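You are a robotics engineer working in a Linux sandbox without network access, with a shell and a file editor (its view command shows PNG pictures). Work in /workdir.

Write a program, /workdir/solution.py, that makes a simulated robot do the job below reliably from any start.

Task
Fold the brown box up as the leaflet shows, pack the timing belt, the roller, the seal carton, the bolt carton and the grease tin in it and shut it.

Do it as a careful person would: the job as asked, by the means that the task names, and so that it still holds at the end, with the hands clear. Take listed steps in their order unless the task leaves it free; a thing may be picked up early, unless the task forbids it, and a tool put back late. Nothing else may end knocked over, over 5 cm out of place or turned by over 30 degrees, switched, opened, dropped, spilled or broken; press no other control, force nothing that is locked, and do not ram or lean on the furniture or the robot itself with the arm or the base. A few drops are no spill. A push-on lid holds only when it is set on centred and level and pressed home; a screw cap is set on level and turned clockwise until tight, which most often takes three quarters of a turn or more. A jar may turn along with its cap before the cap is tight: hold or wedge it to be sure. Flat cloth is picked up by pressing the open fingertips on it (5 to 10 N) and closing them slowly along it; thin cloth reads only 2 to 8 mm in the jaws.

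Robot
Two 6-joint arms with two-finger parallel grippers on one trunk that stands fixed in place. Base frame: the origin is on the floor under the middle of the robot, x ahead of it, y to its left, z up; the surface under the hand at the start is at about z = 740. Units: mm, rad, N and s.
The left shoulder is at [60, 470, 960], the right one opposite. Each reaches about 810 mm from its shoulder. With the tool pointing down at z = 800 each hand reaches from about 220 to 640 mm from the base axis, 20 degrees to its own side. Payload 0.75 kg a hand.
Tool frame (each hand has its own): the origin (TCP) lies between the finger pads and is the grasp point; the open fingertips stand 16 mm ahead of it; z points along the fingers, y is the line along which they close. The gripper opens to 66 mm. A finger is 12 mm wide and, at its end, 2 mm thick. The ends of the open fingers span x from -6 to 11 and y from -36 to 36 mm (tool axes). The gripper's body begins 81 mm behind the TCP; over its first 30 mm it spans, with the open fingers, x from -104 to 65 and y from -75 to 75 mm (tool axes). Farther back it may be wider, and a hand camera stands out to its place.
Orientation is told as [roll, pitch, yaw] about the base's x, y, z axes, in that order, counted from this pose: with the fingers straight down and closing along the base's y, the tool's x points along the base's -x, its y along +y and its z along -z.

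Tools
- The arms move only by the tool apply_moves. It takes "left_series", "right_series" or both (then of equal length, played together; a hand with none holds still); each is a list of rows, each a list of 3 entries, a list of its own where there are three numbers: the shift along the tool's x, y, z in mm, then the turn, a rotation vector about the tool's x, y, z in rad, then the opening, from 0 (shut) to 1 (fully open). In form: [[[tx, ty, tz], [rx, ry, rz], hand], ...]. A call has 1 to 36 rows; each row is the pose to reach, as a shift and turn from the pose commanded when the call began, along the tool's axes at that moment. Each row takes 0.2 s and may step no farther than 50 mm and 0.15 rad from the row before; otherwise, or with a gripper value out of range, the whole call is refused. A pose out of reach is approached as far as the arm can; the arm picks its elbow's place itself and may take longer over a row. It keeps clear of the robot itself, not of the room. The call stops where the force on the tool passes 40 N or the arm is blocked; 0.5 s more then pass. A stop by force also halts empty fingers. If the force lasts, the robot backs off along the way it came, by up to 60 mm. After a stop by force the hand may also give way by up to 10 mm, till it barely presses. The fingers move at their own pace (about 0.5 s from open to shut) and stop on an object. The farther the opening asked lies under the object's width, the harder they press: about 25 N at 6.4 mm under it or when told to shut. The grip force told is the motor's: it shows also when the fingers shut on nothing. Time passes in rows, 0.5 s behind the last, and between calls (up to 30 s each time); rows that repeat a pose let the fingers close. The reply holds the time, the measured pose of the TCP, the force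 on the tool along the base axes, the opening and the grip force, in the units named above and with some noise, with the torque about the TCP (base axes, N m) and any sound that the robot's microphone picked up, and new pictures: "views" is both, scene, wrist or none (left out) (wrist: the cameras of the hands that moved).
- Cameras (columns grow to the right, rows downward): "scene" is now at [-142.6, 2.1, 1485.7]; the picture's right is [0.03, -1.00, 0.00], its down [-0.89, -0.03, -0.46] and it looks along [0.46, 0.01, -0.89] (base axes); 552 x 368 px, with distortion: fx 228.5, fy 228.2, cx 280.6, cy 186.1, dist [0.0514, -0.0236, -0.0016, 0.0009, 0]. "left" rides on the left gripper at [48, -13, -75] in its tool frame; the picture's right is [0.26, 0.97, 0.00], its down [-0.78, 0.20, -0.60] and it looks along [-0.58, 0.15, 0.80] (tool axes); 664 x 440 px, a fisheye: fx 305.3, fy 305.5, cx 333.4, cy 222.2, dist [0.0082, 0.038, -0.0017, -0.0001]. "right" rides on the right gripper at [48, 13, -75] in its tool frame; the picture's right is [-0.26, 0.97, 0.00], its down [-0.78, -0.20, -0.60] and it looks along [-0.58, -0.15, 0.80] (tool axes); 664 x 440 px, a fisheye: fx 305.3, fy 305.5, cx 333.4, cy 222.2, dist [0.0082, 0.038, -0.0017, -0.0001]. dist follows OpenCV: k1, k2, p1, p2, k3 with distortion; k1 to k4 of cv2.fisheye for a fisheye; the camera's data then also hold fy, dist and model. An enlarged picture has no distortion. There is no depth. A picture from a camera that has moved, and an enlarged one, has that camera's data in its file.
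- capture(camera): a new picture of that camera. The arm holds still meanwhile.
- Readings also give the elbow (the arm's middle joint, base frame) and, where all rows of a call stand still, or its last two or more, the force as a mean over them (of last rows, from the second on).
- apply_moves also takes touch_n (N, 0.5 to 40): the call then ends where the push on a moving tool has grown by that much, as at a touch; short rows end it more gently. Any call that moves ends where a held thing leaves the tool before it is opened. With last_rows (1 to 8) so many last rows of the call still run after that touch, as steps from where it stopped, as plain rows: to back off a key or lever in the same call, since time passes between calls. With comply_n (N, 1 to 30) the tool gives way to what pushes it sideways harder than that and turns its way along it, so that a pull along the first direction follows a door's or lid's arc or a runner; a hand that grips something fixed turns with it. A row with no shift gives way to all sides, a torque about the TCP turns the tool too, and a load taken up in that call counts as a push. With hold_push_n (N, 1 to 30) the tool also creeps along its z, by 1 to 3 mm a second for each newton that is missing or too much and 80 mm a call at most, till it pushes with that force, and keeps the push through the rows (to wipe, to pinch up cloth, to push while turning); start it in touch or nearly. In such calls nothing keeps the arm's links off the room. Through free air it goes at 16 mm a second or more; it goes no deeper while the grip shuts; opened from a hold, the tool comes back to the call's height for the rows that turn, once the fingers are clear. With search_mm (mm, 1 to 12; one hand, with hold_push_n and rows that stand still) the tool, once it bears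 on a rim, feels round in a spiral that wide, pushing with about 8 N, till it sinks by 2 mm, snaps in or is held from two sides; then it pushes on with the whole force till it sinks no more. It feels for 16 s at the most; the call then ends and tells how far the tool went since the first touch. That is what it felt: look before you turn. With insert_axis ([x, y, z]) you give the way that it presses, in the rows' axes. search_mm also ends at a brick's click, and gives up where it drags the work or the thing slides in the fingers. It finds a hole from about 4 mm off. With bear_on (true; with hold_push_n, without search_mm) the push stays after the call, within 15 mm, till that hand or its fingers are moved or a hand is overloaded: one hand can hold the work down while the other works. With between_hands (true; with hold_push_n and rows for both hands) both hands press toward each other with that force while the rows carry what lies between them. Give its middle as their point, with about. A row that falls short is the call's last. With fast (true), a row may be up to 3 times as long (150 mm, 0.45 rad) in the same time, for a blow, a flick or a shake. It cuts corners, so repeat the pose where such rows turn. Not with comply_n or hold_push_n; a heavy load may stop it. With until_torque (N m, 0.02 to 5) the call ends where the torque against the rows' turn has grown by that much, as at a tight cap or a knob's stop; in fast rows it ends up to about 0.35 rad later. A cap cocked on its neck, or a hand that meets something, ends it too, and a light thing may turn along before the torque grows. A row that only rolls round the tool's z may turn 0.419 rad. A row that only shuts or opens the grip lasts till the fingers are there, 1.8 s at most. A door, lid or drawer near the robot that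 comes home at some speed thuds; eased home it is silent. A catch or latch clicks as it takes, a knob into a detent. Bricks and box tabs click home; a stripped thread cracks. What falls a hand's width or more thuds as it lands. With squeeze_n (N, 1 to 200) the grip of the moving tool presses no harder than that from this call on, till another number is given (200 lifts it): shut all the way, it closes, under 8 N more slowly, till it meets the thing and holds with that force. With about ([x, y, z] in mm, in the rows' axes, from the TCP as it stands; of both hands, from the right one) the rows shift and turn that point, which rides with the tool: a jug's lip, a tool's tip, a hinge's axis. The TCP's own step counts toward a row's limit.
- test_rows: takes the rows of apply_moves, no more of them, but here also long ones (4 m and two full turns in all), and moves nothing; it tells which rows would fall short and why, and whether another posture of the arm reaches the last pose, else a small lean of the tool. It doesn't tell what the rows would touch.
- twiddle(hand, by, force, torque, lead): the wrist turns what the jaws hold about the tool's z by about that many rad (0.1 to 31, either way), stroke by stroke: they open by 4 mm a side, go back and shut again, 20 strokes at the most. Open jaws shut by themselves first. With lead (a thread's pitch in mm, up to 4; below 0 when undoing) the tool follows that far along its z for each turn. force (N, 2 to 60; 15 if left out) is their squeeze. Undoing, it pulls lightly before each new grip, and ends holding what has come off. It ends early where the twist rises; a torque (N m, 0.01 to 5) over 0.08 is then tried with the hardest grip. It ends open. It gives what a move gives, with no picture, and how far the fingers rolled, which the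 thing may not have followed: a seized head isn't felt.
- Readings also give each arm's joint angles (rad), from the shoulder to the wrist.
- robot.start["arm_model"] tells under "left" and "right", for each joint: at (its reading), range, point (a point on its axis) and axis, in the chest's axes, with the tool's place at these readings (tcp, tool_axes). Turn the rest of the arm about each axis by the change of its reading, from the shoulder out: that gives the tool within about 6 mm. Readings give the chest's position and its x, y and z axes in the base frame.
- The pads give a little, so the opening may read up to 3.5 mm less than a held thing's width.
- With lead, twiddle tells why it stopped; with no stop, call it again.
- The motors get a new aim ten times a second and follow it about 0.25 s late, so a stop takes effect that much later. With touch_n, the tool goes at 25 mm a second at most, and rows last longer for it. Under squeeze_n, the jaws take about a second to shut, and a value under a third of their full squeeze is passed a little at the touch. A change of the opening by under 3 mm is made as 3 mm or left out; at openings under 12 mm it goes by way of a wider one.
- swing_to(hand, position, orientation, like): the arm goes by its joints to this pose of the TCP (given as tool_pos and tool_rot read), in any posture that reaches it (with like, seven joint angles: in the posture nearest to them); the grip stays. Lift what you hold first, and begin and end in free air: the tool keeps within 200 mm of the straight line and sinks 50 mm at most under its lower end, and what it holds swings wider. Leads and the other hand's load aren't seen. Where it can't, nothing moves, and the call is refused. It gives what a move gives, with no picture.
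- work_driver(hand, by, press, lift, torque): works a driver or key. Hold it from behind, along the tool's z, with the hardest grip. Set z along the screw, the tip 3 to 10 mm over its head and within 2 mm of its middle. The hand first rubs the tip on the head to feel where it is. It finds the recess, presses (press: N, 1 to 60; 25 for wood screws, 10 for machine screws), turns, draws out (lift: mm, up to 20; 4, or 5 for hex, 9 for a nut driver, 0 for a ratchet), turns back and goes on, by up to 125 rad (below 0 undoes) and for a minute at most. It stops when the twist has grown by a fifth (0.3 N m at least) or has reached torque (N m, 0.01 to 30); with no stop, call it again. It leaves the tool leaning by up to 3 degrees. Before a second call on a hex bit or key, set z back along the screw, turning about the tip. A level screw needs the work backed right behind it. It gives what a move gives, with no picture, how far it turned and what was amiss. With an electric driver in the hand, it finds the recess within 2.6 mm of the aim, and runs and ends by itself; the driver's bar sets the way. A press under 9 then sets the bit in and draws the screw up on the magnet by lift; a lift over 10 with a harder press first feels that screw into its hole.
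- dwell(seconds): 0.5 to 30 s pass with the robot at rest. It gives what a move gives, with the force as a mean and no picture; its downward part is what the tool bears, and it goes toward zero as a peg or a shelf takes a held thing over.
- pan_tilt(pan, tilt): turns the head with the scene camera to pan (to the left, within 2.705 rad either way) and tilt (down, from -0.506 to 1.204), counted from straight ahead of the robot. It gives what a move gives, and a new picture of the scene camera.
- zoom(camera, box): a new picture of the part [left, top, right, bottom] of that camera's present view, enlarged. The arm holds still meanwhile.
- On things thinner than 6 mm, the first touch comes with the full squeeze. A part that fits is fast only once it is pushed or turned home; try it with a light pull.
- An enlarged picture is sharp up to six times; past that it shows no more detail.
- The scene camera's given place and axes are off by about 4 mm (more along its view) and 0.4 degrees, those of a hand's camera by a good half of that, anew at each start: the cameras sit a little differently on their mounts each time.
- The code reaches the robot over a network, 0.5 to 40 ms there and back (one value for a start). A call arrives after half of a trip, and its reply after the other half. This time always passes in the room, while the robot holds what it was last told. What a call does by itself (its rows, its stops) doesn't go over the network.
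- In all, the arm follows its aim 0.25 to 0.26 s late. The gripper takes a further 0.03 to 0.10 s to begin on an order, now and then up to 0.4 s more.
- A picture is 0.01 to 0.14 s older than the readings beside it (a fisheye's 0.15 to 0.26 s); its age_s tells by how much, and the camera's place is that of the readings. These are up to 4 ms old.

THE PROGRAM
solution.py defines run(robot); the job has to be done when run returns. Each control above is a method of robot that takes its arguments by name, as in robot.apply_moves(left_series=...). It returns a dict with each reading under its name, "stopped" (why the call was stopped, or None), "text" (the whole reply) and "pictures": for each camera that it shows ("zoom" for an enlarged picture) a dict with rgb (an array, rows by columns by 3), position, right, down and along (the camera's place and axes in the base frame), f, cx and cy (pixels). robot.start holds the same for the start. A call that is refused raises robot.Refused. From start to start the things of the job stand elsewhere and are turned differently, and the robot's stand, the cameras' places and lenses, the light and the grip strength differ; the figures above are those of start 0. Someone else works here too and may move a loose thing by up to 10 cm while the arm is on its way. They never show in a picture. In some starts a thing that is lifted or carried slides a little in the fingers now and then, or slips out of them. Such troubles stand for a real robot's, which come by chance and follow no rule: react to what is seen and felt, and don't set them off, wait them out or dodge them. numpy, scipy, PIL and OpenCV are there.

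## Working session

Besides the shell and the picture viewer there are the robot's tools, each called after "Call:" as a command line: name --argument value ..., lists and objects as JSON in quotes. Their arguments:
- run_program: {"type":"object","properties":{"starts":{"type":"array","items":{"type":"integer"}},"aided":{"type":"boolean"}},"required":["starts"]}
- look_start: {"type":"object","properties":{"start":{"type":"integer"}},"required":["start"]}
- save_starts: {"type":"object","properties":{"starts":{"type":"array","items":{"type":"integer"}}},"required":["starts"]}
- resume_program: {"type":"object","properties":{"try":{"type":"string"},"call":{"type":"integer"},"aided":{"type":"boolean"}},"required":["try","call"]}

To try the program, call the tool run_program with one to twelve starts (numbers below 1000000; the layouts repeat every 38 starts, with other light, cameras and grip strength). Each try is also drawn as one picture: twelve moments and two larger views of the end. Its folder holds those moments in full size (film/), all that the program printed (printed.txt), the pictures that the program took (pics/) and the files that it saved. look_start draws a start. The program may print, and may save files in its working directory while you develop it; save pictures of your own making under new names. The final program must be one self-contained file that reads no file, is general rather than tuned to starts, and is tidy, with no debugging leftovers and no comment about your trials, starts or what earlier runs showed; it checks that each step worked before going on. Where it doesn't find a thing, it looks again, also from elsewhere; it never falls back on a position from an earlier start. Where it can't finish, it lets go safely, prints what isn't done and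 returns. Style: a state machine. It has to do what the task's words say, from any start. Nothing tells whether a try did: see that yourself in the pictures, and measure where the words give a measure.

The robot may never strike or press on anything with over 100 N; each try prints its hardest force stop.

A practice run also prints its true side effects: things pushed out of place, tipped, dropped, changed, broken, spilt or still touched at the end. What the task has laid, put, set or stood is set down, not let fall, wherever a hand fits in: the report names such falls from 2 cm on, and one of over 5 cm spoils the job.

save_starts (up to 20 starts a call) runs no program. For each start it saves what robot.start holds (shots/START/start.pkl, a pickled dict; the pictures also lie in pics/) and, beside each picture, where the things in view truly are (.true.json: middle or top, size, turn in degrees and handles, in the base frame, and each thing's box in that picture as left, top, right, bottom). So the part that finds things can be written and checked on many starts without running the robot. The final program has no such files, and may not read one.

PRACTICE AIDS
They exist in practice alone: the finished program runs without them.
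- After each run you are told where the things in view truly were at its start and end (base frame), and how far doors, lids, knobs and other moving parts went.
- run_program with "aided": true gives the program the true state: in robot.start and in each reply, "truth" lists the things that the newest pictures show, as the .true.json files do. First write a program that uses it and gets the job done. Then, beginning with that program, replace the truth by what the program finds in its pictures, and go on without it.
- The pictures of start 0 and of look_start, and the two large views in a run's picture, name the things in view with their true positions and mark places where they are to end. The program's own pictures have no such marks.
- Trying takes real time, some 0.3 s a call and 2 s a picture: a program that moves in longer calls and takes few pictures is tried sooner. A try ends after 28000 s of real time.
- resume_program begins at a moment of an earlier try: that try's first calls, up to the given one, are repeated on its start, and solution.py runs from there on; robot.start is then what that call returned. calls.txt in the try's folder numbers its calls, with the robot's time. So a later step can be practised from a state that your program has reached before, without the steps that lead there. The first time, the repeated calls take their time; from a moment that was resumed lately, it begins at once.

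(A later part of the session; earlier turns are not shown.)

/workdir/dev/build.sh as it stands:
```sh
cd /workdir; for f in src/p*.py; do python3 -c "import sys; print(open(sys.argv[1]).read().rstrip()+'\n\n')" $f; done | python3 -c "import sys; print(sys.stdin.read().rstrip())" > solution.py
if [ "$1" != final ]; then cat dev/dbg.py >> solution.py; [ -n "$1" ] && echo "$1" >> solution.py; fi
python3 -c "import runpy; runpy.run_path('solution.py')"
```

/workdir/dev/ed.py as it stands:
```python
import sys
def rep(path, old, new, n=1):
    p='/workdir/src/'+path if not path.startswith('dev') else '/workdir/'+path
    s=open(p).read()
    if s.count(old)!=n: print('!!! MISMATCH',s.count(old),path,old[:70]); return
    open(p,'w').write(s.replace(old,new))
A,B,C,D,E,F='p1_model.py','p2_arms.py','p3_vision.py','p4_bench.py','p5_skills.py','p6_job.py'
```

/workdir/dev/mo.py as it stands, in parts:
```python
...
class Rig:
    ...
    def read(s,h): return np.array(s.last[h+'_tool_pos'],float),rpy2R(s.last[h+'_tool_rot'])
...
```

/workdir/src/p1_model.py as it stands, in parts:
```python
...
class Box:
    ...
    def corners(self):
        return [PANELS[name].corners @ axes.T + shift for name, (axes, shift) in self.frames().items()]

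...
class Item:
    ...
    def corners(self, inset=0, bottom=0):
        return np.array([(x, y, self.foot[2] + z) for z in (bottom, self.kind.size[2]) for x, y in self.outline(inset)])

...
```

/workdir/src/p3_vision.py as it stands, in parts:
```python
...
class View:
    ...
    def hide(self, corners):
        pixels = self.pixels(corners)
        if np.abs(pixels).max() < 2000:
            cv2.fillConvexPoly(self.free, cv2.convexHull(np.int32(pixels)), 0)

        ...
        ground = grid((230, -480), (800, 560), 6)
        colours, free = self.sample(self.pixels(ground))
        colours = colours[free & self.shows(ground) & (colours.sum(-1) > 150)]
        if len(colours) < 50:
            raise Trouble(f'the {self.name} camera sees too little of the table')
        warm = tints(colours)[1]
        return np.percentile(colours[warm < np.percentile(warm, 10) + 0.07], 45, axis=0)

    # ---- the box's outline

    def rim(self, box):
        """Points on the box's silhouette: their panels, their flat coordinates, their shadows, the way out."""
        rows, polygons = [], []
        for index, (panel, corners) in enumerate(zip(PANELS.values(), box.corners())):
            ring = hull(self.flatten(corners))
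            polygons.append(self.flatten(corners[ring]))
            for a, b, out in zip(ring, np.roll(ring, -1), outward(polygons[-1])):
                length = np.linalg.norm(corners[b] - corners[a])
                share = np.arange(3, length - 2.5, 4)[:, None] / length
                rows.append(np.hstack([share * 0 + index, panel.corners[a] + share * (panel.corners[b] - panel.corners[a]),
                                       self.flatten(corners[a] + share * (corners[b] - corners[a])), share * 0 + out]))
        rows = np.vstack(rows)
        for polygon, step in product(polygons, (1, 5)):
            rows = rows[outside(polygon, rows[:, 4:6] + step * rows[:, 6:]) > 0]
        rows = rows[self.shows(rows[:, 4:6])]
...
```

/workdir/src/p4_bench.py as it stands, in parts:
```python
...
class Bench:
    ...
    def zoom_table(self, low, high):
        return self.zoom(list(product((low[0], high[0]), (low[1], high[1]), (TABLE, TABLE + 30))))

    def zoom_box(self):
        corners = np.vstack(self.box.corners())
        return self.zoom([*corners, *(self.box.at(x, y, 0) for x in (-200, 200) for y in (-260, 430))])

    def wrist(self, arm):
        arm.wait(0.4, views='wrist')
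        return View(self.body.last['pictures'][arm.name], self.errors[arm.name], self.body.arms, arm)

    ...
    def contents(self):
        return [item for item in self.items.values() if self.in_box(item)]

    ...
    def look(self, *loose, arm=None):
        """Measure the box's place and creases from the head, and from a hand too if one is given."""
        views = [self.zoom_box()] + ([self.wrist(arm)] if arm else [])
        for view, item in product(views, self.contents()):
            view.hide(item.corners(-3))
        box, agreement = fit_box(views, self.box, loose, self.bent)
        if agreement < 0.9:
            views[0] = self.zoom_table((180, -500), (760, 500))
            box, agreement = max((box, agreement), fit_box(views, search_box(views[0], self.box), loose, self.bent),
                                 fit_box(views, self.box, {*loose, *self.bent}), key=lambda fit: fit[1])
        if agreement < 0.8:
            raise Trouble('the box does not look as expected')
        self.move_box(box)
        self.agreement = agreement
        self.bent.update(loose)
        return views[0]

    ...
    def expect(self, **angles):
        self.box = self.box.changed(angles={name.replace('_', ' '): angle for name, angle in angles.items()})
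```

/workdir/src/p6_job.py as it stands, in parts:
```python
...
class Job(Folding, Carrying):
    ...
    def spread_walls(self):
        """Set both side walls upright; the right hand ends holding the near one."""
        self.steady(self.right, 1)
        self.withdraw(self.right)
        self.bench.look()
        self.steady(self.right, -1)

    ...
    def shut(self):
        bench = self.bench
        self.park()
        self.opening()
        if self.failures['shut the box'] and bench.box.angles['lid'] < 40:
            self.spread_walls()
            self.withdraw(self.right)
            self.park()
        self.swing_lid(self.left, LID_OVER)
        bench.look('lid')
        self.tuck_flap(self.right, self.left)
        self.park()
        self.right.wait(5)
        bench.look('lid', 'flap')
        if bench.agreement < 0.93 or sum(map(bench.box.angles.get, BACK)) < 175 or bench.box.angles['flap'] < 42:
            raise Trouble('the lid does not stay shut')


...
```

```bash
cd /workdir && cat src/p2_arms.py
```

```text
# ------------------------------------------------------------------------------------------- the arms

UPPER_ARM, ELBOW_BEND, FOREARM, WRIST = np.hypot(59.55, 300), np.arctan2(59.55, 300), 300.0, 200.0
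JOINT_LOW = np.array([-3.03, -1.79, 0.25, -3.0, 0.03, -3.0])
JOINT_HIGH = np.array([3.03, 1.2, 3.08, 3.0, 2.15, 3.0])
COMPLIANCE = np.array([15, 3.3, 3.8, 11, 4.5, 80]) * 1e-3     # rad per N m
LAG_UP = np.array([2, 6, 6, 2, 1, 3]) * 1e-3                  # how far a joint stays behind its aim, rising
LAG_DOWN = np.array([-2, -19, -6, -2, -6, -2]) * 1e-3         # and falling
FINGERS_DOWN = np.diag([-1.0, 1.0, -1.0])
OPEN = 66.0
PLATFORM_EDGE, PLATFORM_TOP = 185.0, 813.0
OWN_BODY = [block((-400, -700, 600), (PLATFORM_EDGE, 700, PLATFORM_TOP)),
            block((0, 410, 800), (120, 530, 1000)), block((0, -530, 800), (120, -410, 1000))]

HAND_SPHERES = np.array([(-2, y, -83, 21) for y in (-57, -29, 0, 29, 57)]
                        + [(x, 0, -113, 28) for x in (-10, -40, -68, -92)]
                        + [(50, 0, -80, 24), (0, 0, -150, 38), (0, 0, -195, 42)], float)
FINGER_SPHERES = np.array([(-14, 14, -48, 15), (10, 14, -48, 15), (0, 9, -24, 14), (2, 6, -5, 9), (3, 2, 10, 6)], float)

# A pose on a straight way: a fingertip's place, the tool's axes, the opening, the force to exert, the rows to take.
Way = namedtuple('Way', 'tip axes opening push rows', defaults=(ZERO, None))
# One row: the true joint angles wanted, the lag and push allowed for, the opening, the joint angles to ask for.
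Row = namedtuple('Row', 'joints lag push opening order')


def fingertip(opening, finger=0):
    """The tip of the finger on the tool's +y or -y side (1, -1), or the point between both (0)."""
    return np.array([3.4, finger * opening / 2, 16.0])


class Arm:
    """One soft arm, steered by its true pose: the joints' zero errors, friction and give are allowed for."""

    def __init__(self, body, name):
        self.body, self.name = body, name
        self.sign = 1.0 if name == 'right' else -1.0
        self.shoulder = np.array([60.0, -self.sign * 470, 960.0])
        self.offsets = np.zeros(6)
        self.load = np.zeros((0, 4))
        self.sent = self.reading()
        self.row = Row(self.joints(), (LAG_UP + LAG_DOWN) / 2, ZERO, self.width, None)

    # ---- kinematics

    def forward(self, q):
        """The tool's place and axes, the elbow and the wrist."""
        swing = yaw(self.sign * q[0])
        elbow = self.shoulder + swing @ pitch(q[1] + ELBOW_BEND)[:, 2] * UPPER_ARM
        forearm = swing @ pitch(q[1] + q[2])
        wrist = elbow + forearm[:, 2] * FOREARM
        axes = forearm @ yaw(self.sign * q[3]) @ pitch(q[4]) @ yaw(self.sign * q[5])
        return wrist + axes[:, 2] * WRIST, axes, elbow, wrist

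    def inverse(self, place, axes):
        wrist = place - axes[:, 2] * WRIST - self.shoulder
        cosine = np.clip((wrist @ wrist - UPPER_ARM ** 2 - FOREARM ** 2) / (2 * UPPER_ARM * FOREARM), -1, 1)
        bend, swing = np.arccos(cosine), np.arctan2(wrist[1], wrist[0])
        lift = (np.arctan2(np.hypot(*wrist[:2]), wrist[2])
                - np.arctan2(FOREARM * np.sin(bend), UPPER_ARM + FOREARM * cosine))
        m = (yaw(swing) @ pitch(lift + bend)).T @ axes
        return np.array([self.sign * swing, lift - ELBOW_BEND, bend + ELBOW_BEND,
                         self.sign * np.arctan2(m[1, 2], m[0, 2]), np.arccos(np.clip(m[2, 2], -1, 1)),
                         self.sign * np.arctan2(m[2, 1], -m[2, 0])])

    def solve(self, way, finger=0):
        q = self.inverse(way.tip - way.axes @ fingertip(way.opening, finger), way.axes)
        return q if np.all((q > JOINT_LOW) & (q < JOINT_HIGH)) else None

    def jacobian(self, q):
        place, axes, elbow, wrist = self.forward(q)
        swing = yaw(self.sign * q[0])
        forearm = swing @ pitch(q[1] + q[2])
        joint_axes = np.array([self.sign * UP, swing[:, 1], swing[:, 1], self.sign * forearm[:, 2],
                               (forearm @ yaw(self.sign * q[3]))[:, 1], self.sign * axes[:, 2]])
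        levers = place - np.array([self.shoulder, self.shoulder, elbow, wrist, wrist, wrist])
        return np.c_[np.cross(joint_axes, levers) / 1000, joint_axes].T

    def spheres(self, q=None, opening=None):
        """Spheres (x, y, z, radius) that cover the hand, what it carries and the arm."""
        place, axes, elbow, wrist = self.forward(self.row.joints if q is None else q)
        finger = FINGER_SPHERES + (0, (self.row.opening if opening is None else opening) / 2, 0, 0)
        hand = np.vstack([finger, finger * (1, -1, 1, 1), HAND_SPHERES, self.load])
        hand[:, :3] = hand[:, :3] @ axes.T + place
        links = np.vstack([np.linspace(wrist, elbow, 7)[1:], np.linspace(elbow, self.shoulder, 7)[1:4]])
        return np.vstack([hand, np.c_[links, np.full(len(links), 38)]])

    # ---- readings

    @property
    def other(self):
        return self.body.left if self is self.body.right else self.body.right

    @property
    def width(self):
        return min(OPEN, self.body.last[f'{self.name}_grip_width'])

    @property
    def squeeze(self):
        return self.body.last[f'{self.name}_grasp_force']

    @property
    def force(self):
        return np.array(self.body.last.get(f'{self.name}_mean force', self.body.last[f'{self.name}_ft_force']))

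    @property
    def axes(self):
        return self.forward(self.row.joints)[1]

    def reading(self):
        about_x, about_y, about_z = self.body.last[f'{self.name}_tool_rot']
        return (np.array(self.body.last[f'{self.name}_tool_pos'], float),
                yaw(about_z) @ pitch(about_y) @ roll(about_x) @ FINGERS_DOWN)

    def joints(self):
        q = np.delete(self.body.last[f'{self.name}_joint angles'], 2)
        (place, axes), (rough_place, rough_axes) = self.reading(), self.forward(q)[:2]
        j = self.jacobian(q)
        error = np.r_[(place - rough_place) / 1000, rotation_vector(axes @ rough_axes.T)]
        return q + np.linalg.solve(j.T @ j + 1e-4 * np.eye(6), j.T @ error) + self.offsets

    def tip(self, finger=0):
        place, axes = self.forward(self.joints())[:2]
        return place + axes @ fingertip(self.width, finger)

    def set_offsets(self, offsets):
        self.row = self.row._replace(joints=self.row.joints + offsets - self.offsets)
        self.offsets = offsets

    # ---- planning

    def line(self, ways, finger=0, step=25, turn=0.1):
        """Rows that take a fingertip straight from pose to pose."""
        q, lag, push, opening, _ = self.row
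        place, axes = self.forward(q)[:2]
        tip, rows = place + axes @ fingertip(opening, finger), []
        for way in ways:
            spin = rotation_vector(axes.T @ way.axes)
            count = way.rows or int(np.ceil(max(
                1, np.linalg.norm(way.tip - tip) / step, np.linalg.norm(spin) / turn,
                np.linalg.norm(way.push - push) / 6, abs(finger * (way.opening - opening)) / 6)))
            for u in np.arange(1, count + 1) / count:
                now = Way(tip + u * (way.tip - tip), axes @ rotation(u * spin),
                          opening + u * (way.opening - opening), push + u * (way.push - push))
                goal = self.solve(now, finger)
                if goal is None or np.abs(goal - q).max() > 1.5:
                    raise Trouble(f'a pose is out of the {self.name} hand\'s reach')
                lag, q = np.clip(lag + 4 * (goal - q), LAG_DOWN, LAG_UP), goal
                lever = now.axes @ fingertip(now.opening, finger) / 1000
                torque = self.jacobian(q).T @ np.r_[now.push, np.cross(lever, now.push)]
                rows.append(Row(q, lag, now.push, now.opening, q - self.offsets + lag + COMPLIANCE * torque))
            tip, axes, opening, push = way[:4]
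        return rows

    def clearance(self, q, opening, solids):
        spheres = self.spheres(q, opening)
        return min(solids.distance(spheres), sphere_gap(spheres, self.other.spheres()))

    def ease(self, ways, solids, finger=0, room=20):
        """How far a run of poses keeps from the joints' limits and from obstacles: 1 is ample, 0 is not at all."""
        limits, free, before = 1.0, 1.0, None
        for way in ways:
            q = self.solve(way, finger)
            if q is None or (before is not None and np.abs(q - before).max() > 2):
                return -9.0
            limits = min(limits, min(*(q - JOINT_LOW), *(JOINT_HIGH - q), q[2] - JOINT_LOW[2] - 0.15) / 0.3)
            free, before = min(free, self.clearance(q, way.opening, solids) / room), q
        return 0.9 * min(limits, free) + 0.1 * max(limits, free)

    def between(self, a, b, fine=1):
        stride = np.linalg.norm(self.forward(a)[0] - self.forward(b)[0])
        return np.linspace(a, b, 1 + int(np.ceil(fine * max(1, np.abs(b - a).sum() / 0.2, stride / 35))))[1:]

    def route(self, goal, opening, solids, margin):
        """Joint angles to pass on a free way to `goal`, found by growing a tree from each end."""
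        start, random = self.row.joints, np.random.default_rng(0)
        ends = [(q, self.clearance(q, opening, solids)) for q in (start, goal)]

        def free(a, b):
            return all(self.clearance(q, opening, solids)
                       > min(margin, *(room - 2 + 20 * np.abs(q - end)[:3].sum() for end, room in ends))
                       for q in random.permutation(self.between(a, b, 2)))

        if free(start, goal):
            return [goal]
        trees = [[start]], [[goal]]
        for n in range(500):
            spread = min(1.0, 0.15 + n / 120)
            q = start + np.clip(random.uniform(-0.3, 1.3), 0, 1) * (goal - start)
            q = q + spread * random.normal((-0.1, -0.3, 0, 0, 0, 0), (0.25, 0.2, 0.25, 0.3, 0.3, 0.4))
            q = np.clip(q, JOINT_LOW + 0.12, JOINT_HIGH - 0.05)
            if self.clearance(q, opening, solids) < margin / 2:
                continue
            joined = []
            for tree in trees:
                nearest = min(tree, key=lambda path: np.abs(path[-1] - q) @ (3, 3, 3, 1, 1, 0.5))
                branch = next((path for path in (tree[0], nearest) if free(path[-1], q)), None)
                if branch:
                    tree.append(branch + [q])
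                    joined.append(tree[-1])
            if len(joined) == 2:
                return joined[0][1:] + joined[1][-2::-1]
        raise Trouble(f'no free way for the {self.name} hand')

    # ---- moving

    def move(self, *ways, finger=0, step=25, turn=0.1, **options):
        if not self.body.play({self: self.line(ways, finger, step, turn)}, **options):
            self.body.play({self: self.line(ways[-1:], finger, step, turn)}, **options)

    def shift(self, by, opening=None, push=ZERO, rows=None, **options):
        """Move from where the hand truly is, keeping its orientation."""
        opening = self.row.opening if opening is None else opening
        self.move(Way(self.tip() + by, self.axes, opening, push, rows), **options)

    def travel(self, way, solids, finger=0, margin=15):
        """Go to a pose through free air."""
        goal = self.solve(way, finger)
        if goal is None:
            raise Trouble(f'a pose is out of the {self.name} hand\'s reach')
        q, rows = self.row.joints, []
        for corner in self.route(goal, self.width if len(self.load) else way.opening, solids, margin):
            lag = np.clip(self.row.lag + 4 * (corner - q), LAG_DOWN, LAG_UP)
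            rows += [Row(p, lag, ZERO, way.opening, p - self.offsets + lag) for p in [*self.between(q, corner), corner]]
            q = corner
        self.body.play({self: rows})

    def wait(self, seconds, **options):
        self.body.play({self: [self.row._replace(order=None)] * max(1, round(seconds / 0.2))}, **options)

    def descend(self, way, levels, finger=0):
        """Go down toward a pose by stages, taking up the arm's error on the way; returns the pose to ask for."""
        bias = np.zeros(3)
        for stage, level in enumerate(levels):
            self.move(way._replace(tip=way.tip + level * UP + bias), finger=finger, step=10)
            error = way.tip + level * UP - self.tip(finger)
            if stage and error[2] < -9:
                raise Trouble(f'the {self.name} hand came down on something')
            bias += 0.8 * error
        return way._replace(tip=way.tip + bias)

    def bear(self, way, force, finger=0):
        """Come down on something and push until the motors report this force; returns the push that this takes."""
        push = way.push - 0.6 * force * UP
        self.move(way._replace(push=push), way._replace(push=push, rows=3), finger=finger, step=5)
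        push = push - np.clip(force - self.force[2], 0, 0.6 * force) * UP
        self.move(way._replace(push=push), finger=finger)
        return push


class Body:
    """Both arms and the link to the robot."""

    def __init__(self, robot):
        self.robot, self.last, self.clicks = robot, robot.start, 0
        self.left, self.right = self.arms = Arm(self, 'left'), Arm(self, 'right')

    def play(self, plans, **options):
        """Run rows on one arm or both. False: card slid out of the fingers. Any other stop raises Trouble."""
        series = {arm: self.fill(arm, rows) for arm, rows in plans.items()}
        length = max(map(len, series.values()))
        for first in range(0, length, 36):
            part = {arm: (steps + steps[-1:] * length)[first:min(first + 36, length)] for arm, steps in series.items()}
            for arm, steps in part.items():
                start, axes = arm.sent
                options[f'{arm.name}_series'] = [
                    [(axes.T @ (place - start)).tolist(), rotation_vector(axes.T @ turned).tolist(),
                     float(np.clip(row.opening / OPEN, 0, 1))] for (place, turned), row in steps]
            self.last = self.robot.apply_moves(**options)
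            for arm, steps in part.items():
                arm.sent, arm.row = steps[-1]
            self.clicks += sum(line.count('click') for line in self.last['text'].split('\n') if 'heard' in line)
            if self.last['stopped'] or 'out of reach' in self.last['text']:
                return self.halted(series)
        return True

    @staticmethod
    def fill(arm, rows):
        """The tool poses to ask for, with more of them wherever a row would be too long."""
        (place, axes), steps = arm.sent, []
        for row in rows:
            goal, goal_axes = (place, axes) if row.order is None else arm.forward(row.order)[:2]
            spin = rotation_vector(axes.T @ goal_axes)
            count = 1 + int(max(np.linalg.norm(goal - place) / 48, np.linalg.norm(spin) / 0.145))
            steps += [((place + u * (goal - place), axes @ rotation(u * spin)), row)
                      for u in np.arange(1, count + 1) / count]
            place, axes = goal, goal_axes
        return steps

    def halted(self, moving):
        """After a stop the robot counts from where the hands are, so a hand that was pressing is told again."""
        stopped, slipped = self.last['stopped'], 'held thing' in self.last['text']
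        pressing = {arm: [arm.row._replace(order=arm.inverse(*arm.sent))] * 2 for arm in self.arms if arm not in moving}
        for arm in self.arms if stopped else moving:
            arm.sent = arm.reading()
            if arm in moving or not slipped:
                arm.row = arm.row._replace(joints=arm.joints(), push=ZERO)
        if not slipped:
            raise Trouble(f'a move was stopped: {stopped or "out of reach"}')
        if pressing and not self.play(pressing):
            self.play(pressing)
        if any(len(arm.load) for arm in moving):
            raise Trouble('a part slipped out of the fingers')
        return False
```

```bash
cd /workdir && cat > /tmp/e.py <<'EOF'
exec(open('/workdir/dev/ed.py').read())
rep(D, '''        views = [self.zoom_box()] + ([self.wrist(arm)] if arm else [])
        for view, item in product(views, self.contents()):
            view.hide(item.corners(-3))
''', '''        views = [self.emptied(self.zoom_box())] + ([self.emptied(self.wrist(arm))] if arm else [])
''')
rep(D, '''            views[0] = self.zoom_table((180, -500), (760, 500))
''', '''            views[0] = self.emptied(self.zoom_table((180, -500), (760, 500)))
''')
rep(D, '''    # ---- the box

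''', '''    # ---- the box

    def emptied(self, view):
        """The view with what lies in the box blanked out."""
        for item in self.contents():
            view.hide(item.corners(-3))
        return view

''')
rep(F, '''        if self.failures['shut the box'] and bench.box.angles['lid'] < 40:
            self.spread_walls()
''', '''        if self.failures['shut the box'] and bench.box.angles['lid'] < 40:
            bench.expect(flap=54)
            self.spread_walls()
''')
EOF
python3 /tmp/e.py && sh dev/build.sh "MAX_FAIL=3" && grep "^== " runs/121_start25/printed.txt | tail -8; cat dev/dbg.py | head -120
```

```text
== slide the box between the hands @call 686 t=1301
== pack the timing belt @call 703 t=1341
== pack the roller @call 725 t=1371
== pack the seal carton @call 747 t=1404
== pack the bolt carton @call 778 t=1455
== pack the grease tin @call 800 t=1489
== raise the lid @call 822 t=1522
== shut the box @call 875 t=1626


# ======== debug add-on
import pickle as _pk, glob as _gl, time as _tm, sys as _sys
np.set_printoptions(precision=1, suppress=True, linewidth=200)
_SEEN = {}; _N = [0]; _LOOKS = []; _JOB = []
STOP_AT = None
def _tn(n):
    n = n.replace('near', 'left').replace('far', 'right').replace('wing', 'lid wing')
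    return 'brown box ' + ('lid flap' if n == 'flap' else n)
def _short(n): return ''.join(w[0] for w in n.split()) if n not in ('flap','far wing') else {'flap':'flap','far wing':'fwg'}[n]
class _R:
    def __init__(s, r): s.r = r; s.start = r.start; s.Refused = r.Refused; s.now = {}; s.clock = r.start['clock']; s.note(r.start)
    def note(s, rep):
        s.now = {t['name']: t for t in rep.get('truth', [])}; _SEEN.update(s.now); s.clock = rep.get('clock', s.clock)
    def __getattr__(s, k):
        def call(**kw):
            rep = getattr(s.r, k)(**kw); _N[0] += 1; s.note(rep)
            if k == 'apply_moves' and globals().get('FILM') and _N[0] >= FILM: s.note(s.r.zoom(camera='scene', box=[130, 90, 400, 290])); _N[0] += 1
            if k == 'apply_moves':
                for l in rep['text'].split('\n'):
                    if l.startswith(('stopped', 'heard')) or 'out of reach' in l: print(f'   NOTE[{_N[0]}]', l.replace('; the commanded pose is now the measured one','').replace(' (the readings are from after the stop)','')[:200], _where())
            return rep
        return call
def _where():
    f = _sys._getframe(); out = []
    while f:
        if f.f_code.co_name not in ('_where','call','play','_play','move','run','attempt','_attempt','<module>','_run_code','_run_module_as_main','_w'): out.append(f'{f.f_code.co_name}:{f.f_lineno}')
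        f = f.f_back
    return ' '.join(out[:3])
def _true_box(now):
    if 'brown box' not in now: return None
    c = now['brown box']; A = [(0, 0)]; P = [c['centre'][:2]]
    for n, p in (('left side', (-101.5, 0)), ('right side', (101.5, 0)), ('front wall', (0, -91.6)), ('back wall', (0, 91.6))):
        if 'brown box ' + n in now: A.append(p); P.append(now['brown box ' + n]['pivot'][:2])
    A = np.array(A, float); P = np.array(P, float); a = A - A.mean(0); p = P - P.mean(0); y0 = np.radians(c['yaw'])
    y = np.arctan2((a[:, 0] * p[:, 1] - a[:, 1] * p[:, 0]).sum() + 3000 * np.sin(y0), (a * p).sum() + 3000 * np.cos(y0))
    return np.r_[P.mean(0) - yaw(y)[:2, :2] @ A.mean(0), y]
def _angs(names=None):
    now = _JOB[0].body.robot.now
    return ' '.join(f"{_short(n)}={now[_tn(n)]['now']:.0f}" for n in (names or PANELS) if _tn(n) in now and 'now' in now[_tn(n)] and (names or abs(now[_tn(n)]['now']) > 1.5))
_fit = fit_box; _LAST = {}
def fit_box(views, box, loose=(), bent=()):
    out = _fit(views, box, loose, bent); _LAST.update(views=views, box=box, loose=tuple(loose), bent=tuple(bent), q=out[1]); return out
_look = Bench.look; _vinit = View.__init__
def _vi(s, picture, *a):
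    _vinit(s, picture, *a); s.rgb = picture['rgb']; s.gain = None
View.__init__ = _vi
def look(s, *loose, arm=None):
    before = s.box
    try: return _look(s, *loose, arm=arm)
    finally:
        r = s.body.robot; tb = _true_box(_SEEN); b = s.box; k = len(_LOOKS); _LOOKS.append(0)
        tr = {n: _SEEN[_tn(n)]['now'] for n in PANELS if 'now' in _SEEN.get(_tn(n), {})}
        show = [n for n in PANELS if n in loose or abs(b.angles[n] - tr.get(n, b.angles[n])) > 6]
        print(f'  look{k}[{_N[0]}] {arm.name[0] if arm else "s"} q={_LAST["q"]:.2f} at', b.place * (1, 1, 57.3), 'err', None if tb is None else (b.place - tb) * (1, 1, 57.3),
              *[f'{_short(n)}={b.angles[n]:.0f}/{tr.get(n, np.nan):.0f}' for n in show])
        V = [dict(name=v.name, rgb=cv2.imencode('.png', v.rgb)[1], place=v.place, axes=v.axes, focal=v.focal, centre=v.centre, lens=v.lens, free=cv2.imencode('.png', np.uint8(v.free))[1]) for v in _LAST['views']]
        _pk.dump(dict(views=V, place=before.place, angles=before.angles, loose=loose, bent=_LAST['bent'], true=(tb, tr), got=(b.place, b.angles)), open(f'look{k:03d}.pkl', 'wb'))
Bench.look = look
_spot = Bench.spot
def spot(s, view, names=KINDS, *a):
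    found = _spot(s, view, names, *a)
    if len(names) == 1:
        n = list(names)[0]; t = _SEEN.get(n)
        print(f'  spot {view.name[0]} {n}', *((s.items[n].foot, None if t is None else np.r_[s.items[n].foot[:2] - t['centre'][:2], (np.degrees(s.items[n].turn) - t['yaw'] + 45) % 90 - 45]) if found else ('MISSING', t and (t['centre'], t.get('tilt')))))
    return found
Bench.spot = spot
def _wrap(cls, name, show):
    f = getattr(cls, name)
    def _w(s, *a, **k):
        out = f(s, *a, **k); print(f'  {name}[{_N[0]}]', show(s, out, *a, **k)); return out
    setattr(cls, name, _w)
_wrap(Carrying, 'plan', lambda s, o, item, goals: (item.name, round(o[0], 2), o[1] and o[1].name, o[2] and tuple(o[2]), o[3] and o[3].foot))
for _n in ('steady', 'swing_lid', 'tuck_flap', 'lift_lid', 'roll_front', 'shove_front', 'lock_front'): _wrap(Folding, _n, lambda s, o, arm, *a, **k: f'w={arm.width:.1f} ' + _angs())
_wrap(Hands, 'drag', lambda s, o, goal: goal.place)
_wrap(Carrying, 'tug', lambda s, o, item, b: item.foot)
_wrap(Bench, 'map_table', lambda s, o: (s.leaflet, [(b.centre + b.half * (1, 1, 1))[1].round() for b in s.furniture[-3:-2]], [(b.centre - b.half)[1].round() for b in s.furniture[-2:-1]], {k[:4]: v.foot[:2].round().tolist() for k, v in s.items.items()}, {k: np.r_[e[:3], np.degrees(e[6:])] for k, e in s.errors.items() if e.any()}))
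_play0 = Body.play
def _play(s, plans, **o):
    want = {a: rows[-1] for a, rows in plans.items()}
    try: return _play0(s, plans, **o)
    finally:
        out = [f'{_N[0]} {_where()}']
        for a in s.arms:
            row = want.get(a, a.row); P, A = a.forward(row.joints)[:2]; w = P + A @ fingertip(0)
            if a in want or row.push.any(): out.append(f"| {a.name[0]}{'*' if a in want else ' '} at {(w - (0, 0, TABLE)).round()} err {(a.tip() - w).round(1)} push {row.push.round()} F {np.array(s.last[a.name + '_ft_force']).round()} w {a.width:.1f}/{row.opening:.0f} g {a.squeeze:.0f}")
        with open('moves.txt', 'a') as f: f.write(' '.join(out) + ' # ' + _angs() + '\n')
Body.play = _play
def _state(job):
    b = job.bench; plain = lambda v: {k: x for k, x in v.__dict__.items() if k not in ('view', 'body', 'kind')}
    return dict(arms=[dict(offsets=a.offsets, sent=a.sent, row=tuple(a.row)) for a in job.body.arms], todo=list(job.todo), errors=b.errors, bent=set(b.bent), leaflet=b.leaflet,
                box=b.box and (b.box.place, b.box.angles), furniture=[tuple(x) for x in b.furniture], items=[(i.name, i.foot, i.turn) for i in b.items.values()],
                overview=b.overview and {k: v for k, v in plain(b.overview).items() if k not in ('colours', 'rgb')}, plan=b.floor_plan and plain(b.floor_plan), last={k: v for k, v in job.body.last.items() if k != 'pictures'}, n=_N[0], seen=dict(_SEEN))
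def _restore(job, d):
    b = job.bench
    for a, x in zip(job.body.arms, d['arms']): a.offsets, a.sent, a.row = x['offsets'], x['sent'], Row(*x['row'])
    job.todo = [s for s in job.states if list(job.states).index(s) >= list(job.states).index(globals().get('FROM') or d['todo'][0])]
    b.errors, b.bent, b.leaflet = d['errors'], d['bent'], d['leaflet']; b.box = Box(*d['box'][0], d['box'][1]); b.furniture = [Solid(*x) for x in d['furniture']]
    b.items = {i[0]: Item(*i) for i in d['items']}; b.overview = View.__new__(View); b.overview.__dict__.update(d['overview']); b.floor_plan = Patch.__new__(Patch); b.floor_plan.__dict__.update(d['plan'])
    job.body.last = d['last']; _N[0] = d['n']; _SEEN.update(d['seen'])
_attempt0 = Job.attempt
def _attempt(s, state):
    s.right.wait(0.2); L = s.body.last
    print(f'== {state} @call {_N[0]} t={L["clock"]:.0f}')
    _pk.dump(_state(s), open(f"st_{L['clock']:.1f}_{L['right_tool_pos'][0]:.0f}.pkl", 'wb'))
    if state == STOP_AT or sum(s.failures.values()) >= MAX_FAIL: return 'end'
    return _attempt0(s, state)
Job.attempt = _attempt
MAX_FAIL = 4
def run(robot):
    r = _R(robot); job = Job(r); _JOB.append(job)
    if r.clock > 1:
        fs = sorted(_gl.glob('/workdir/runs/*/st_*.pkl'), key=lambda f: (-abs(float(f.split('st_')[1].split('_')[0]) - r.clock), f)); _restore(job, _pk.load(open(fs[-1], 'rb'))); print('restored', fs[-1], r.clock)
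    if globals().get('RESYNC'):
        for a in job.body.arms:
            P = np.array([280., -a.sign * 500, 1036]); job.body.last = r.swing_to(hand=a.name, position=P.tolist(), orientation=[0, 0, 0]); a.sent = P, FINGERS_DOWN
            a.row = a.row._replace(joints=a.joints(), push=ZERO)
    try: (globals().get('EXP') or Job.run)(job)
    finally: print('final', _angs()); print(' ' * 2500)
```

Call:
resume_program --try "121_start25" --call 822 --aided true

```text
start 25: the program ran to its end; ended at 1762 s after 129 calls; force stops 1, the hardest at 40 N; side effects: none; picture: runs/122_start25/film.png
truly, at the start (base frame, mm): brown box middle [374.0, -213.0, 741.0], turned -7.0 degrees; timing belt middle [560.0, -484.0, 753.0], turned -148.0 degrees; brown box inside top [374.0, -211.0, 743.0], turned -7.0 degrees; roller middle [357.0, -438.0, 753.0], turned -145.0 degrees; seal carton middle [600.0, 130.0, 751.0], turned -18.0 degrees; bolt carton middle [432.0, 269.0, 752.0], turned 15.0 degrees; grease tin middle [294.0, 265.0, 752.0], turned -24.0 degrees; brown box lid middle [400.0, 12.0, 741.0], turned to 0.0 degrees (shut 90.0, open 0.0); brown box left lid wing middle [286.0, 29.0, 741.0], turned to 0.0 degrees (shut 90.0, open 0.0); brown box back wall middle [388.0, -98.0, 741.0], turned to -0.0 degrees (shut 90.0, open 0.0); brown box left back ear middle [263.0, -84.0, 741.0], turned to 0.0 degrees (shut 90.0, open 0.0); brown box lid flap middle [413.0, 117.0, 741.0], turned to 0.0 degrees (shut 90.0, open 0.0); brown box front wall middle [361.0, -328.0, 741.0], turned to -0.0 degrees (shut 90.0, open 0.0); brown box wall top middle [357.0, -355.0, 741.0], turned to -0.0 degrees (shut 90.0, open 0.0); brown box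 inner wall middle [354.0, -382.0, 741.0], turned to 0.0 degrees (shut 90.0, open 0.0); brown box right lid wing middle [516.0, 2.0, 741.0], turned to 0.0 degrees (shut 90.0, open 0.0)
truly, at the end (base frame, mm): brown box middle [365.0, -26.0, 741.0], turned -1.0 degrees; timing belt middle [310.0, -20.0, 756.0], turned -89.0 degrees; brown box inside top [365.0, -25.0, 743.0], turned -1.0 degrees; scrap tray middle [475.0, 610.0, 753.0], turned -90.0 degrees; vice jaw middle [233.0, -880.0, 950.0], slid to -0.0 (shut 0.0, open 80.0); vice screw bar middle [158.0, -880.0, 926.0], turned to -0.0 degrees (shut 0.0, open 200.0)
truly, parts that move: brown box lid turns from 90 (shut) to 0 (open) degrees: 0 at the start, -0.3 to 92.8 on the way, 92.8 at the end; brown box left lid wing turns from 90 (shut) to 0 (open) degrees: 0 at the start, 0 to 155.9 on the way, 88.7 at the end; brown box back wall turns from 90 (shut) to 0 (open) degrees: -0 at the start, -0.2 to 90.6 on the way, 87.3 at the end; brown box left back ear turns from 90 (shut) to 0 (open) degrees: 0 at the start, -73.4 to 157.2 on the way, 89.4 at the end; brown box lid flap turns from 90 (shut) to 0 (open) degrees: 0 at the start, 0 to 108.9 on the way, 86.8 at the end; brown box front wall turns from 90 (shut) to 0 (open) degrees: -0 at the start, -1.1 to 90.3 on the way, 89.4 at the end; brown box wall top turns from 90 (shut) to 0 (open) degrees: -0 at the start, -0 to 94.2 on the way, 91.3 at the end; brown box inner wall turns from 90 (shut) to 0 (open) degrees: 0 at the start, 0 to 116.4 on the way, 87.9 at the end
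```

```bash
cd /workdir && cut -c1-220 runs/122_start25/printed.txt | grep -v "^ *$" | head -50; cut -c1-260 runs/122_start25/moves.txt | grep -n "swing_lid\|steady" | head -60
```

```text
restored /workdir/runs/121_start25/st_1522.2_284.pkl 1522.2
== raise the lid @call 823 t=1523
  look0[824] s q=0.99 at [377.4 -19.8  -0. ] err [ 7.  -8.6 -1.1] bw=1/0 l=-1/-0
  steady[829] w=2.3 fw=89 wt=92 iw=87 fs=91 ffe=90 fbe=87 ns=91 nfe=90
  look1[831] s q=0.98 at [378.2 -20.5  -0.3] err [ 7.4 -8.9 -1.3]
  steady[836] w=2.3 fw=89 wt=92 iw=87 fs=91 ffe=90 ns=89 nfe=90 nbe=87
  look2[837] s q=0.99 at [376.3 -21.   -0.5] err [ 6.7 -8.4 -1.4] bw=2/0 l=-2/-0
  look3[840] l q=0.99 at [376.  -21.2  -0.7] err [ 6.8 -8.6 -1.5]
  look4[865] l q=0.99 at [375.1 -21.5  -0.7] err [ 6.7 -8.7 -1.1] nw=89/89
  lift_lid[872] w=26.2 fw=89 wt=92 iw=88 flap=52 ffe=90 ns=89 nfe=90 nbe=89 nw=89
  look5[874] s q=0.99 at [374.4 -21.6  -0.7] err [ 6.8 -9.  -1. ] bw=17/16 l=5/11
  swing_lid[882] w=0.0 fw=89 wt=92 iw=88 l=20 flap=52 fwg=88 ns=89 nfe=90 nw=89
  look6[887] s q=0.98 at [371.  -22.3  -1.4] err [ 6.8 -8.7 -1. ] bw=37/37 l=7/7
== shut the box @call 888 t=1642
  look7[889] s q=0.98 at [370.9 -22.3  -1.4] err [ 6.7 -8.7 -1. ] bw=37/37 l=7/7
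Failed to shut the box: the lid is stuck.
== shut the box @call 901 t=1666
  look8[902] s q=0.97 at [375.2 -32.4  -1.4] err [  7.6 -10.8  -0.4] bw=42/89 l=17/17
  steady[907] w=2.1 fw=89 wt=92 iw=88 bw=42 fs=90 ffe=90 fbe=88 ns=89 nfe=90
  look9[909] s q=0.98 at [375.7 -33.   -1.7] err [ 6.9 -8.8 -1.1]
  steady[914] w=2.1 fw=89 wt=91 iw=88 bw=42 fs=90 ffe=90 ns=89 nfe=90 nbe=89
  swing_lid[926] w=0.0 bw=90 l=67 flap=52 fs=90 fbe=90 fwg=88 ns=89 nbe=90 nw=89
  look10[927] s q=0.98 at [372.1 -33.1  -2.4] err [ 6.9 -8.9 -1.3] l=68/67
  tuck_flap[947] w=47.9 fw=89 wt=91 iw=88 bw=87 l=93 flap=87 ffe=90 fbe=89 nbe=89
  look11[951] s q=0.97 at [371.8 -34.4  -2.3] err [ 6.6 -9.  -1.1] l=90/93 flap=66/87
The box is folded, packed and shut.
final 
2:825 travel:508 approach:1112 steady:1444 | r* at [479. -55.  72.] err [-2.2  3.8 -0.2] push [0. 0. 0.] F [-4. -3.  1.] w 22.2/22 g 0 # fw=89 wt=92 iw=87 fs=91 ffe=90 fbe=87 ns=91 nfe=90
3:826 descend:517 steady:1445 spread_walls:1991 | r* at [479. -55.  62.] err [-2.8  4.   0.8] push [0. 0. 0.] F [1. 1. 2.] w 22.2/22 g 0 # fw=89 wt=92 iw=87 fs=91 ffe=90 fbe=87 ns=91 nfe=90
4:827 descend:517 steady:1445 spread_walls:1991 | r* at [481. -58.  51.] err [-2.9  2.1 -1.8] push [0. 0. 0.] F [-2. -2.  2.] w 22.2/22 g 0 # fw=89 wt=92 iw=87 fs=91 ffe=90 fbe=87 ns=91 nfe=90
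5:828 descend:517 steady:1445 spread_walls:1991 | r* at [482. -57.  41.] err [-0.4  2.7  0.4] push [0. 0. 0.] F [-4. -3.  2.] w 22.2/22 g 0 # fw=89 wt=92 iw=87 fs=91 ffe=90 fbe=87 ns=91 nfe=90
6:829 steady:1446 spread_walls:1991 raise_lid:1999 | r* at [480. -57.  32.] err [ 0.   3.6 -0.8] push [  5.  -0. -10.] F [-4.  2. 10.] w 2.3/0 g 16 # fw=89 wt=92 iw=87 fs=91 ffe=90 fbe=87 ns=91 nfe=90
8:832 travel:508 approach:1112 steady:1444 | r* at [276. -55.  72.] err [0.6 1.7 2.7] push [0. 0. 0.] F [ 2.  3. -2.] w 22.2/22 g 0 # fw=89 wt=92 iw=87 fs=91 ffe=90 ns=91 nfe=90 nbe=87
9:833 descend:517 steady:1445 spread_walls:1994 | r* at [276. -55.  62.] err [2.1 1.7 2.7] push [0. 0. 0.] F [0. 1. 2.] w 22.2/22 g 0 # fw=89 wt=92 iw=87 fs=91 ffe=90 ns=91 nfe=90 nbe=87
10:834 descend:517 steady:1445 spread_walls:1994 | r* at [275. -56.  50.] err [1.8 1.6 1.1] push [0. 0. 0.] F [2. 0. 2.] w 22.2/22 g 0 # fw=89 wt=92 iw=87 fs=91 ffe=90 ns=91 nfe=90 nbe=87
11:835 descend:517 steady:1445 spread_walls:1994 | r* at [275. -57.  39.] err [1.7 2.2 1.9] push [0. 0. 0.] F [1. 1. 2.] w 22.2/22 g 0 # fw=89 wt=92 iw=87 fs=91 ffe=90 ns=91 nfe=90 nbe=87
12:836 steady:1446 spread_walls:1994 raise_lid:1999 | r* at [275. -57.  30.] err [ 1.1 -0.3  0.5] push [ -5.   0. -10.] F [ 6.  2. 12.] w 2.3/0 g 17 # fw=89 wt=92 iw=87 fs=91 ffe=90 ns=89 nfe=90 nbe=87
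47:875 travel:508 swing_lid:1482 raise_lid:2012 | l* at [379. 315.  57.] err [-0.4 -0.5  2.3] push [0. 0. 0.] F [0. 0. 1.] w 0.0/0 g 22 | r  at [275. -57.  30.] err [-1.4  0.3  0.3] push [ -5.   0. -10.] F [ 3. -1. 13.] w 2.1/0 g 17 # fw=89 wt=92 iw=88 l=6 flap=5
48:876 swing_lid:1483 raise_lid:2012 | l* at [378. 265.  57.] err [-0.1  0.8  2.8] push [0. 0. 0.] F [-1.  0.  3.] w 0.0/0 g 22 | r  at [275. -57.  30.] err [-1.5  0.4  0.3] push [ -5.   0. -10.] F [ 2. -2. 13.] w 2.1/0 g 17 # fw=89 wt=92 iw=88 l=6 flap=52 fwg=88
49:877 swing_lid:1485 raise_lid:2012 | l* at [378. 239. 107.] err [ 0.5 -0.4  4.2] push [-0. -1.  1.] F [-0.  0. -2.] w 0.0/0 g 22 | r  at [275. -57.  30.] err [-1.5  0.4  0.3] push [ -5.   0. -10.] F [ 3. -2. 13.] w 2.1/0 g 17 # fw=89 wt=92 iw=88 l=10 flap=52 fw
50:878 swing_lid:1485 raise_lid:2012 | l* at [377. 183. 164.] err [-0.9 -0.   4.8] push [-0. -1.  0.] F [ 0.  1. -3.] w 0.0/0 g 22 | r  at [275. -57.  30.] err [-1.6  0.4  0.3] push [ -5.   0. -10.] F [ 3. -2. 12.] w 2.1/0 g 17 # fw=89 wt=92 iw=88 l=16 flap=52 fw
51:879 swing_lid:1485 raise_lid:2012 | l* at [376. 135. 188.] err [-1.6  1.2  3.7] push [-0. -1.  0.] F [-2.  3.  0.] w 0.0/0 g 22 | r  at [275. -57.  30.] err [-1.6  0.4  0.3] push [ -5.   0. -10.] F [ 4. -2. 14.] w 2.1/0 g 17 # fw=89 wt=92 iw=88 l=20 flap=52 fw
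52:880 swing_lid:1485 raise_lid:2012 | l* at [376.  88. 188.] err [-1.7  3.  -0.7] push [-0. -1.  0.] F [-2.  3. -0.] w 0.0/0 g 22 | r  at [275. -57.  30.] err [-1.7  0.4  0.3] push [ -5.   0. -10.] F [ 3. -1. 13.] w 2.1/0 g 16 # fw=89 wt=92 iw=88 l=20 flap=52 fw
53:881 swing_lid:1485 raise_lid:2012 | l* at [375.  49. 178.] err [-3.3  1.6  0.8] push [-0. -1. -0.] F [-3.  4.  0.] w 0.0/0 g 22 | r  at [275. -57.  30.] err [-1.7  0.4  0.3] push [ -5.   0. -10.] F [ 3. -1. 14.] w 2.1/0 g 17 # fw=89 wt=92 iw=88 l=20 flap=52 fw
54:882 wait:511 swing_lid:1488 raise_lid:2012 | l* at [375.  49. 178.] err [-2.3  0.9  1. ] push [-0. -1. -0.] F [-2.  2.  1.] w 0.0/0 g 22 | r  at [275. -57.  30.] err [-1.9  0.5  0.3] push [ -5.   0. -10.] F [ 3. -2. 15.] w 2.1/0 g 17 # fw=89 wt=92 iw=88 l=20 f
60:890 travel:508 swing_lid:1482 shut:2030 | l* at [378. 273. 127.] err [0.  1.  2.2] push [0. 0. 0.] F [1. 0. 1.] w 0.0/0 g 25 # bw=37 l=7 flap=52 fs=91 fbe=88 fwg=88 ns=89 nbe=89 nw=89
61:891 swing_lid:1483 shut:2030 | l* at [377. 223. 127.] err [-0.6  1.8  1.9] push [0. 0. 0.] F [-2.  0.  1.] w 0.0/0 g 25 # bw=37 l=7 flap=52 fs=91 fbe=88 fwg=88 ns=89 nbe=89 nw=89
62:892 swing_lid:1485 shut:2030 | l* at [376. 182. 164.] err [-0.   0.9  4.2] push [-0. -1.  0.] F [ 0.  0. -2.] w 0.0/0 g 25 # bw=51 l=9 flap=52 fs=91 fbe=88 fwg=88 ns=89 nbe=89 nw=89
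63:893 swing_lid:1485 shut:2030 | l* at [375. 134. 188.] err [-2.3  0.3  2.6] push [-0. -1.  0.] F [-1.  2. -1.] w 0.0/0 g 25 # bw=64 l=12 flap=52 fs=91 fbe=89 fwg=88 ns=89 nbe=89 nw=89
64:894 swing_lid:1485 shut:2030 | l* at [374.  87. 188.] err [-2.8  0.8  0.4] push [-0. -1.  0.] F [-3.  3.  0.] w 0.0/0 g 25 # bw=75 l=14 flap=52 fs=91 fbe=89 fwg=88 ns=89 nbe=89 nw=89
65:895 swing_lid:1485 shut:2030 | l* at [373.  48. 178.] err [-2.7  1.3  0.8] push [-0. -1. -0.] F [-3.  3.  0.] w 0.0/0 g 25 # bw=86 l=16 flap=52 fs=91 fbe=89 fwg=88 ns=89 nbe=89 nw=89
66:896 swing_lid:1485 shut:2030 | l* at [372.   5. 151.] err [-1.   1.9  0.2] push [-0. -1. -1.] F [-3.  4.  2.] w 0.0/0 g 25 # wt=92 bw=90 l=32 flap=52 fbe=90 fwg=88 ns=89 nbe=90 nw=89
67:897 swing_lid:1485 shut:2030 | l* at [371. -12. 131.] err [1.2 2.1 4.7] push [-0. -1. -1.] F [-4.  7.  7.] w 0.0/0 g 25 # wt=92 bw=90 l=41 flap=52 fbe=90 fwg=88 ns=89 nbe=90 nw=89
68:898 swing_lid:1485 shut:2030 | l* at [371. -12. 108.] err [ 4.9 -3.8 26.7] push [-0. -1. -1.] F [-3.  8. 22.] w 0.0/0 g 25 # wt=92 bw=91 l=41 flap=52 fbe=91 fwg=87 ns=89 nbe=90 nw=89
72:903 travel:508 approach:1112 steady:1444 | r* at [476. -70.  72.] err [-1.2  4.1  0.5] push [0. 0. 0.] F [-2. -2.  2.] w 21.7/22 g 0 # fw=89 wt=92 iw=88 bw=42 fs=91 ffe=90 fbe=88 fwg=86 nfe=90
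73:904 descend:517 steady:1445 spread_walls:1991 | r* at [476. -70.  62.] err [-0.6  4.6  2. ] push [0. 0. 0.] F [1. 1. 1.] w 21.7/22 g 0 # fw=89 wt=92 iw=88 bw=42 fs=91 ffe=90 fbe=88 fwg=86 nfe=90
74:905 descend:517 steady:1445 spread_walls:1991 | r* at [476. -73.  50.] err [0.9 3.2 1.5] push [0. 0. 0.] F [1. 0. 1.] w 21.7/22 g 0 # fw=89 wt=92 iw=88 bw=42 fs=91 ffe=90 fbe=88 fwg=86 nfe=90
75:906 descend:517 steady:1445 spread_walls:1991 | r* at [475. -73.  38.] err [-0.3  4.   1. ] push [0. 0. 0.] F [2. 0. 0.] w 21.7/22 g 0 # fw=89 wt=92 iw=88 bw=42 fs=91 ffe=90 fbe=88 ns=89 nfe=90
76:907 steady:1446 spread_walls:1991 shut:2027 | r* at [476. -74.  31.] err [ 0.6  3.3 -0.8] push [  5.  -0. -10.] F [-7.  1.  8.] w 2.1/0 g 17 # fw=89 wt=92 iw=88 bw=42 fs=90 ffe=90 fbe=88 ns=89 nfe=90
78:910 travel:508 approach:1112 steady:1444 | r* at [273. -65.  72.] err [1.8 2.5 2.6] push [0. 0. 0.] F [ 2.  3. -1.] w 22.0/22 g 0 # fw=89 wt=92 iw=88 bw=42 ffe=90 ns=89 nfe=90 nbe=89 nw=89
79:911 descend:517 steady:1445 spread_walls:1994 | r* at [273. -65.  62.] err [2.  2.3 3.3] push [0. 0. 0.] F [ 1. -0.  2.] w 22.0/22 g 0 # fw=89 wt=92 iw=88 bw=42 ffe=90 ns=89 nfe=90 nbe=89 nw=89
80:912 descend:517 steady:1445 spread_walls:1994 | r* at [272. -67.  49.] err [1.7 1.3 2.5] push [0. 0. 0.] F [0. 0. 1.] w 22.0/22 g 0 # fw=89 wt=92 iw=88 bw=42 ffe=90 ns=89 nfe=90 nbe=89 nw=89
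81:913 descend:517 steady:1445 spread_walls:1994 | r* at [271. -66.  37.] err [1.2 0.7 2.2] push [0. 0. 0.] F [ 0. -1.  1.] w 22.0/22 g 0 # fw=89 wt=92 iw=88 bw=42 fs=90 ffe=90 ns=89 nfe=90 nbe=89
82:914 steady:1446 spread_walls:1994 shut:2027 | r* at [272. -66.  30.] err [1.5 2.1 1.5] push [ -5.   0. -10.] F [ 3. -4. 14.] w 2.1/0 g 16 # fw=89 wt=91 iw=88 bw=42 fs=90 ffe=90 ns=89 nfe=90 nbe=89
85:917 travel:508 swing_lid:1482 shut:2030 | l* at [383. 227. 159.] err [-1.7  1.  -0.3] push [0. 0. 0.] F [0. 0. 0.] w 0.0/0 g 25 # bw=41 l=17 flap=52 fs=90 fbe=88 fwg=86 ns=89 nbe=89 nw=89
86:918 swing_lid:1483 shut:2030 | l* at [382. 177. 159.] err [-1.8  2.6  0.4] push [0. 0. 0.] F [-2.  2.  1.] w 0.0/0 g 25 # bw=41 l=17 flap=52 fs=90 fbe=88 fwg=86 ns=89 nbe=89 nw=89
87:919 swing_lid:1485 shut:2030 | l* at [380. 123. 188.] err [-2.5  0.4  2.2] push [-0. -1.  0.] F [-2.  2.  0.] w 0.0/0 g 25 # bw=57 l=20 flap=52 fs=90 fbe=88 fwg=86 ns=89 nbe=89 nw=89
88:920 swing_lid:1485 shut:2030 | l* at [379.  76. 188.] err [-3.3  1.2  1.2] push [-0. -1.  0.] F [-2.  3.  1.] w 0.0/0 g 25 # bw=68 l=23 flap=52 fs=90 fbe=88 fwg=86 ns=89 nbe=89 nw=89
89:921 swing_lid:1485 shut:2030 | l* at [378.  37. 178.] err [-3.2  1.3  0.7] push [-0. -1. -0.] F [-3.  3.  1.] w 0.0/0 g 25 # bw=78 l=26 flap=52 fs=90 fbe=89 fwg=86 ns=89 nbe=89 nw=89
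90:922 swing_lid:1485 shut:2030 | l* at [376.  -5. 151.] err [-2.9  1.4 -0.9] push [-0. -1. -1.] F [-3.  3.  1.] w 0.0/0 g 25 # wt=91 bw=90 l=32 flap=52 fs=90 fbe=90 fwg=86 nbe=90 nw=89
91:923 swing_lid:1485 shut:2030 | l* at [376. -23. 131.] err [-1.2  2.4 -0.1] push [-0. -1. -1.] F [-3.  3.  2.] w 0.0/0 g 25 # wt=91 bw=90 l=44 flap=52 fs=90 fbe=90 fwg=86 nbe=90 nw=89
92:924 swing_lid:1485 shut:2030 | l* at [376. -23. 108.] err [-1.1  1.7  1.8] push [-0. -1. -1.] F [1. 0. 3.] w 0.0/0 g 25 # wt=91 bw=90 l=54 flap=52 fs=90 fbe=90 fwg=88 nbe=90 nw=89
93:925 swing_lid:1485 shut:2030 | l* at [376.  -5.  79.] err [-2.1  0.1  1.8] push [-0. -1. -2.] F [ 1. -1.  4.] w 0.0/0 g 26 # bw=90 l=66 flap=52 fs=90 fbe=90 fwg=88 ns=89 nbe=90 nw=89
94:926 wait:511 swing_lid:1488 shut:2030 | l* at [376.  -5.  79.] err [-2.1  1.1  0.3] push [-0. -1. -2.] F [0. 0. 2.] w 0.0/0 g 25 # bw=90 l=67 flap=52 fs=90 fbe=90 fwg=88 ns=89 nbe=90 nw=89
```

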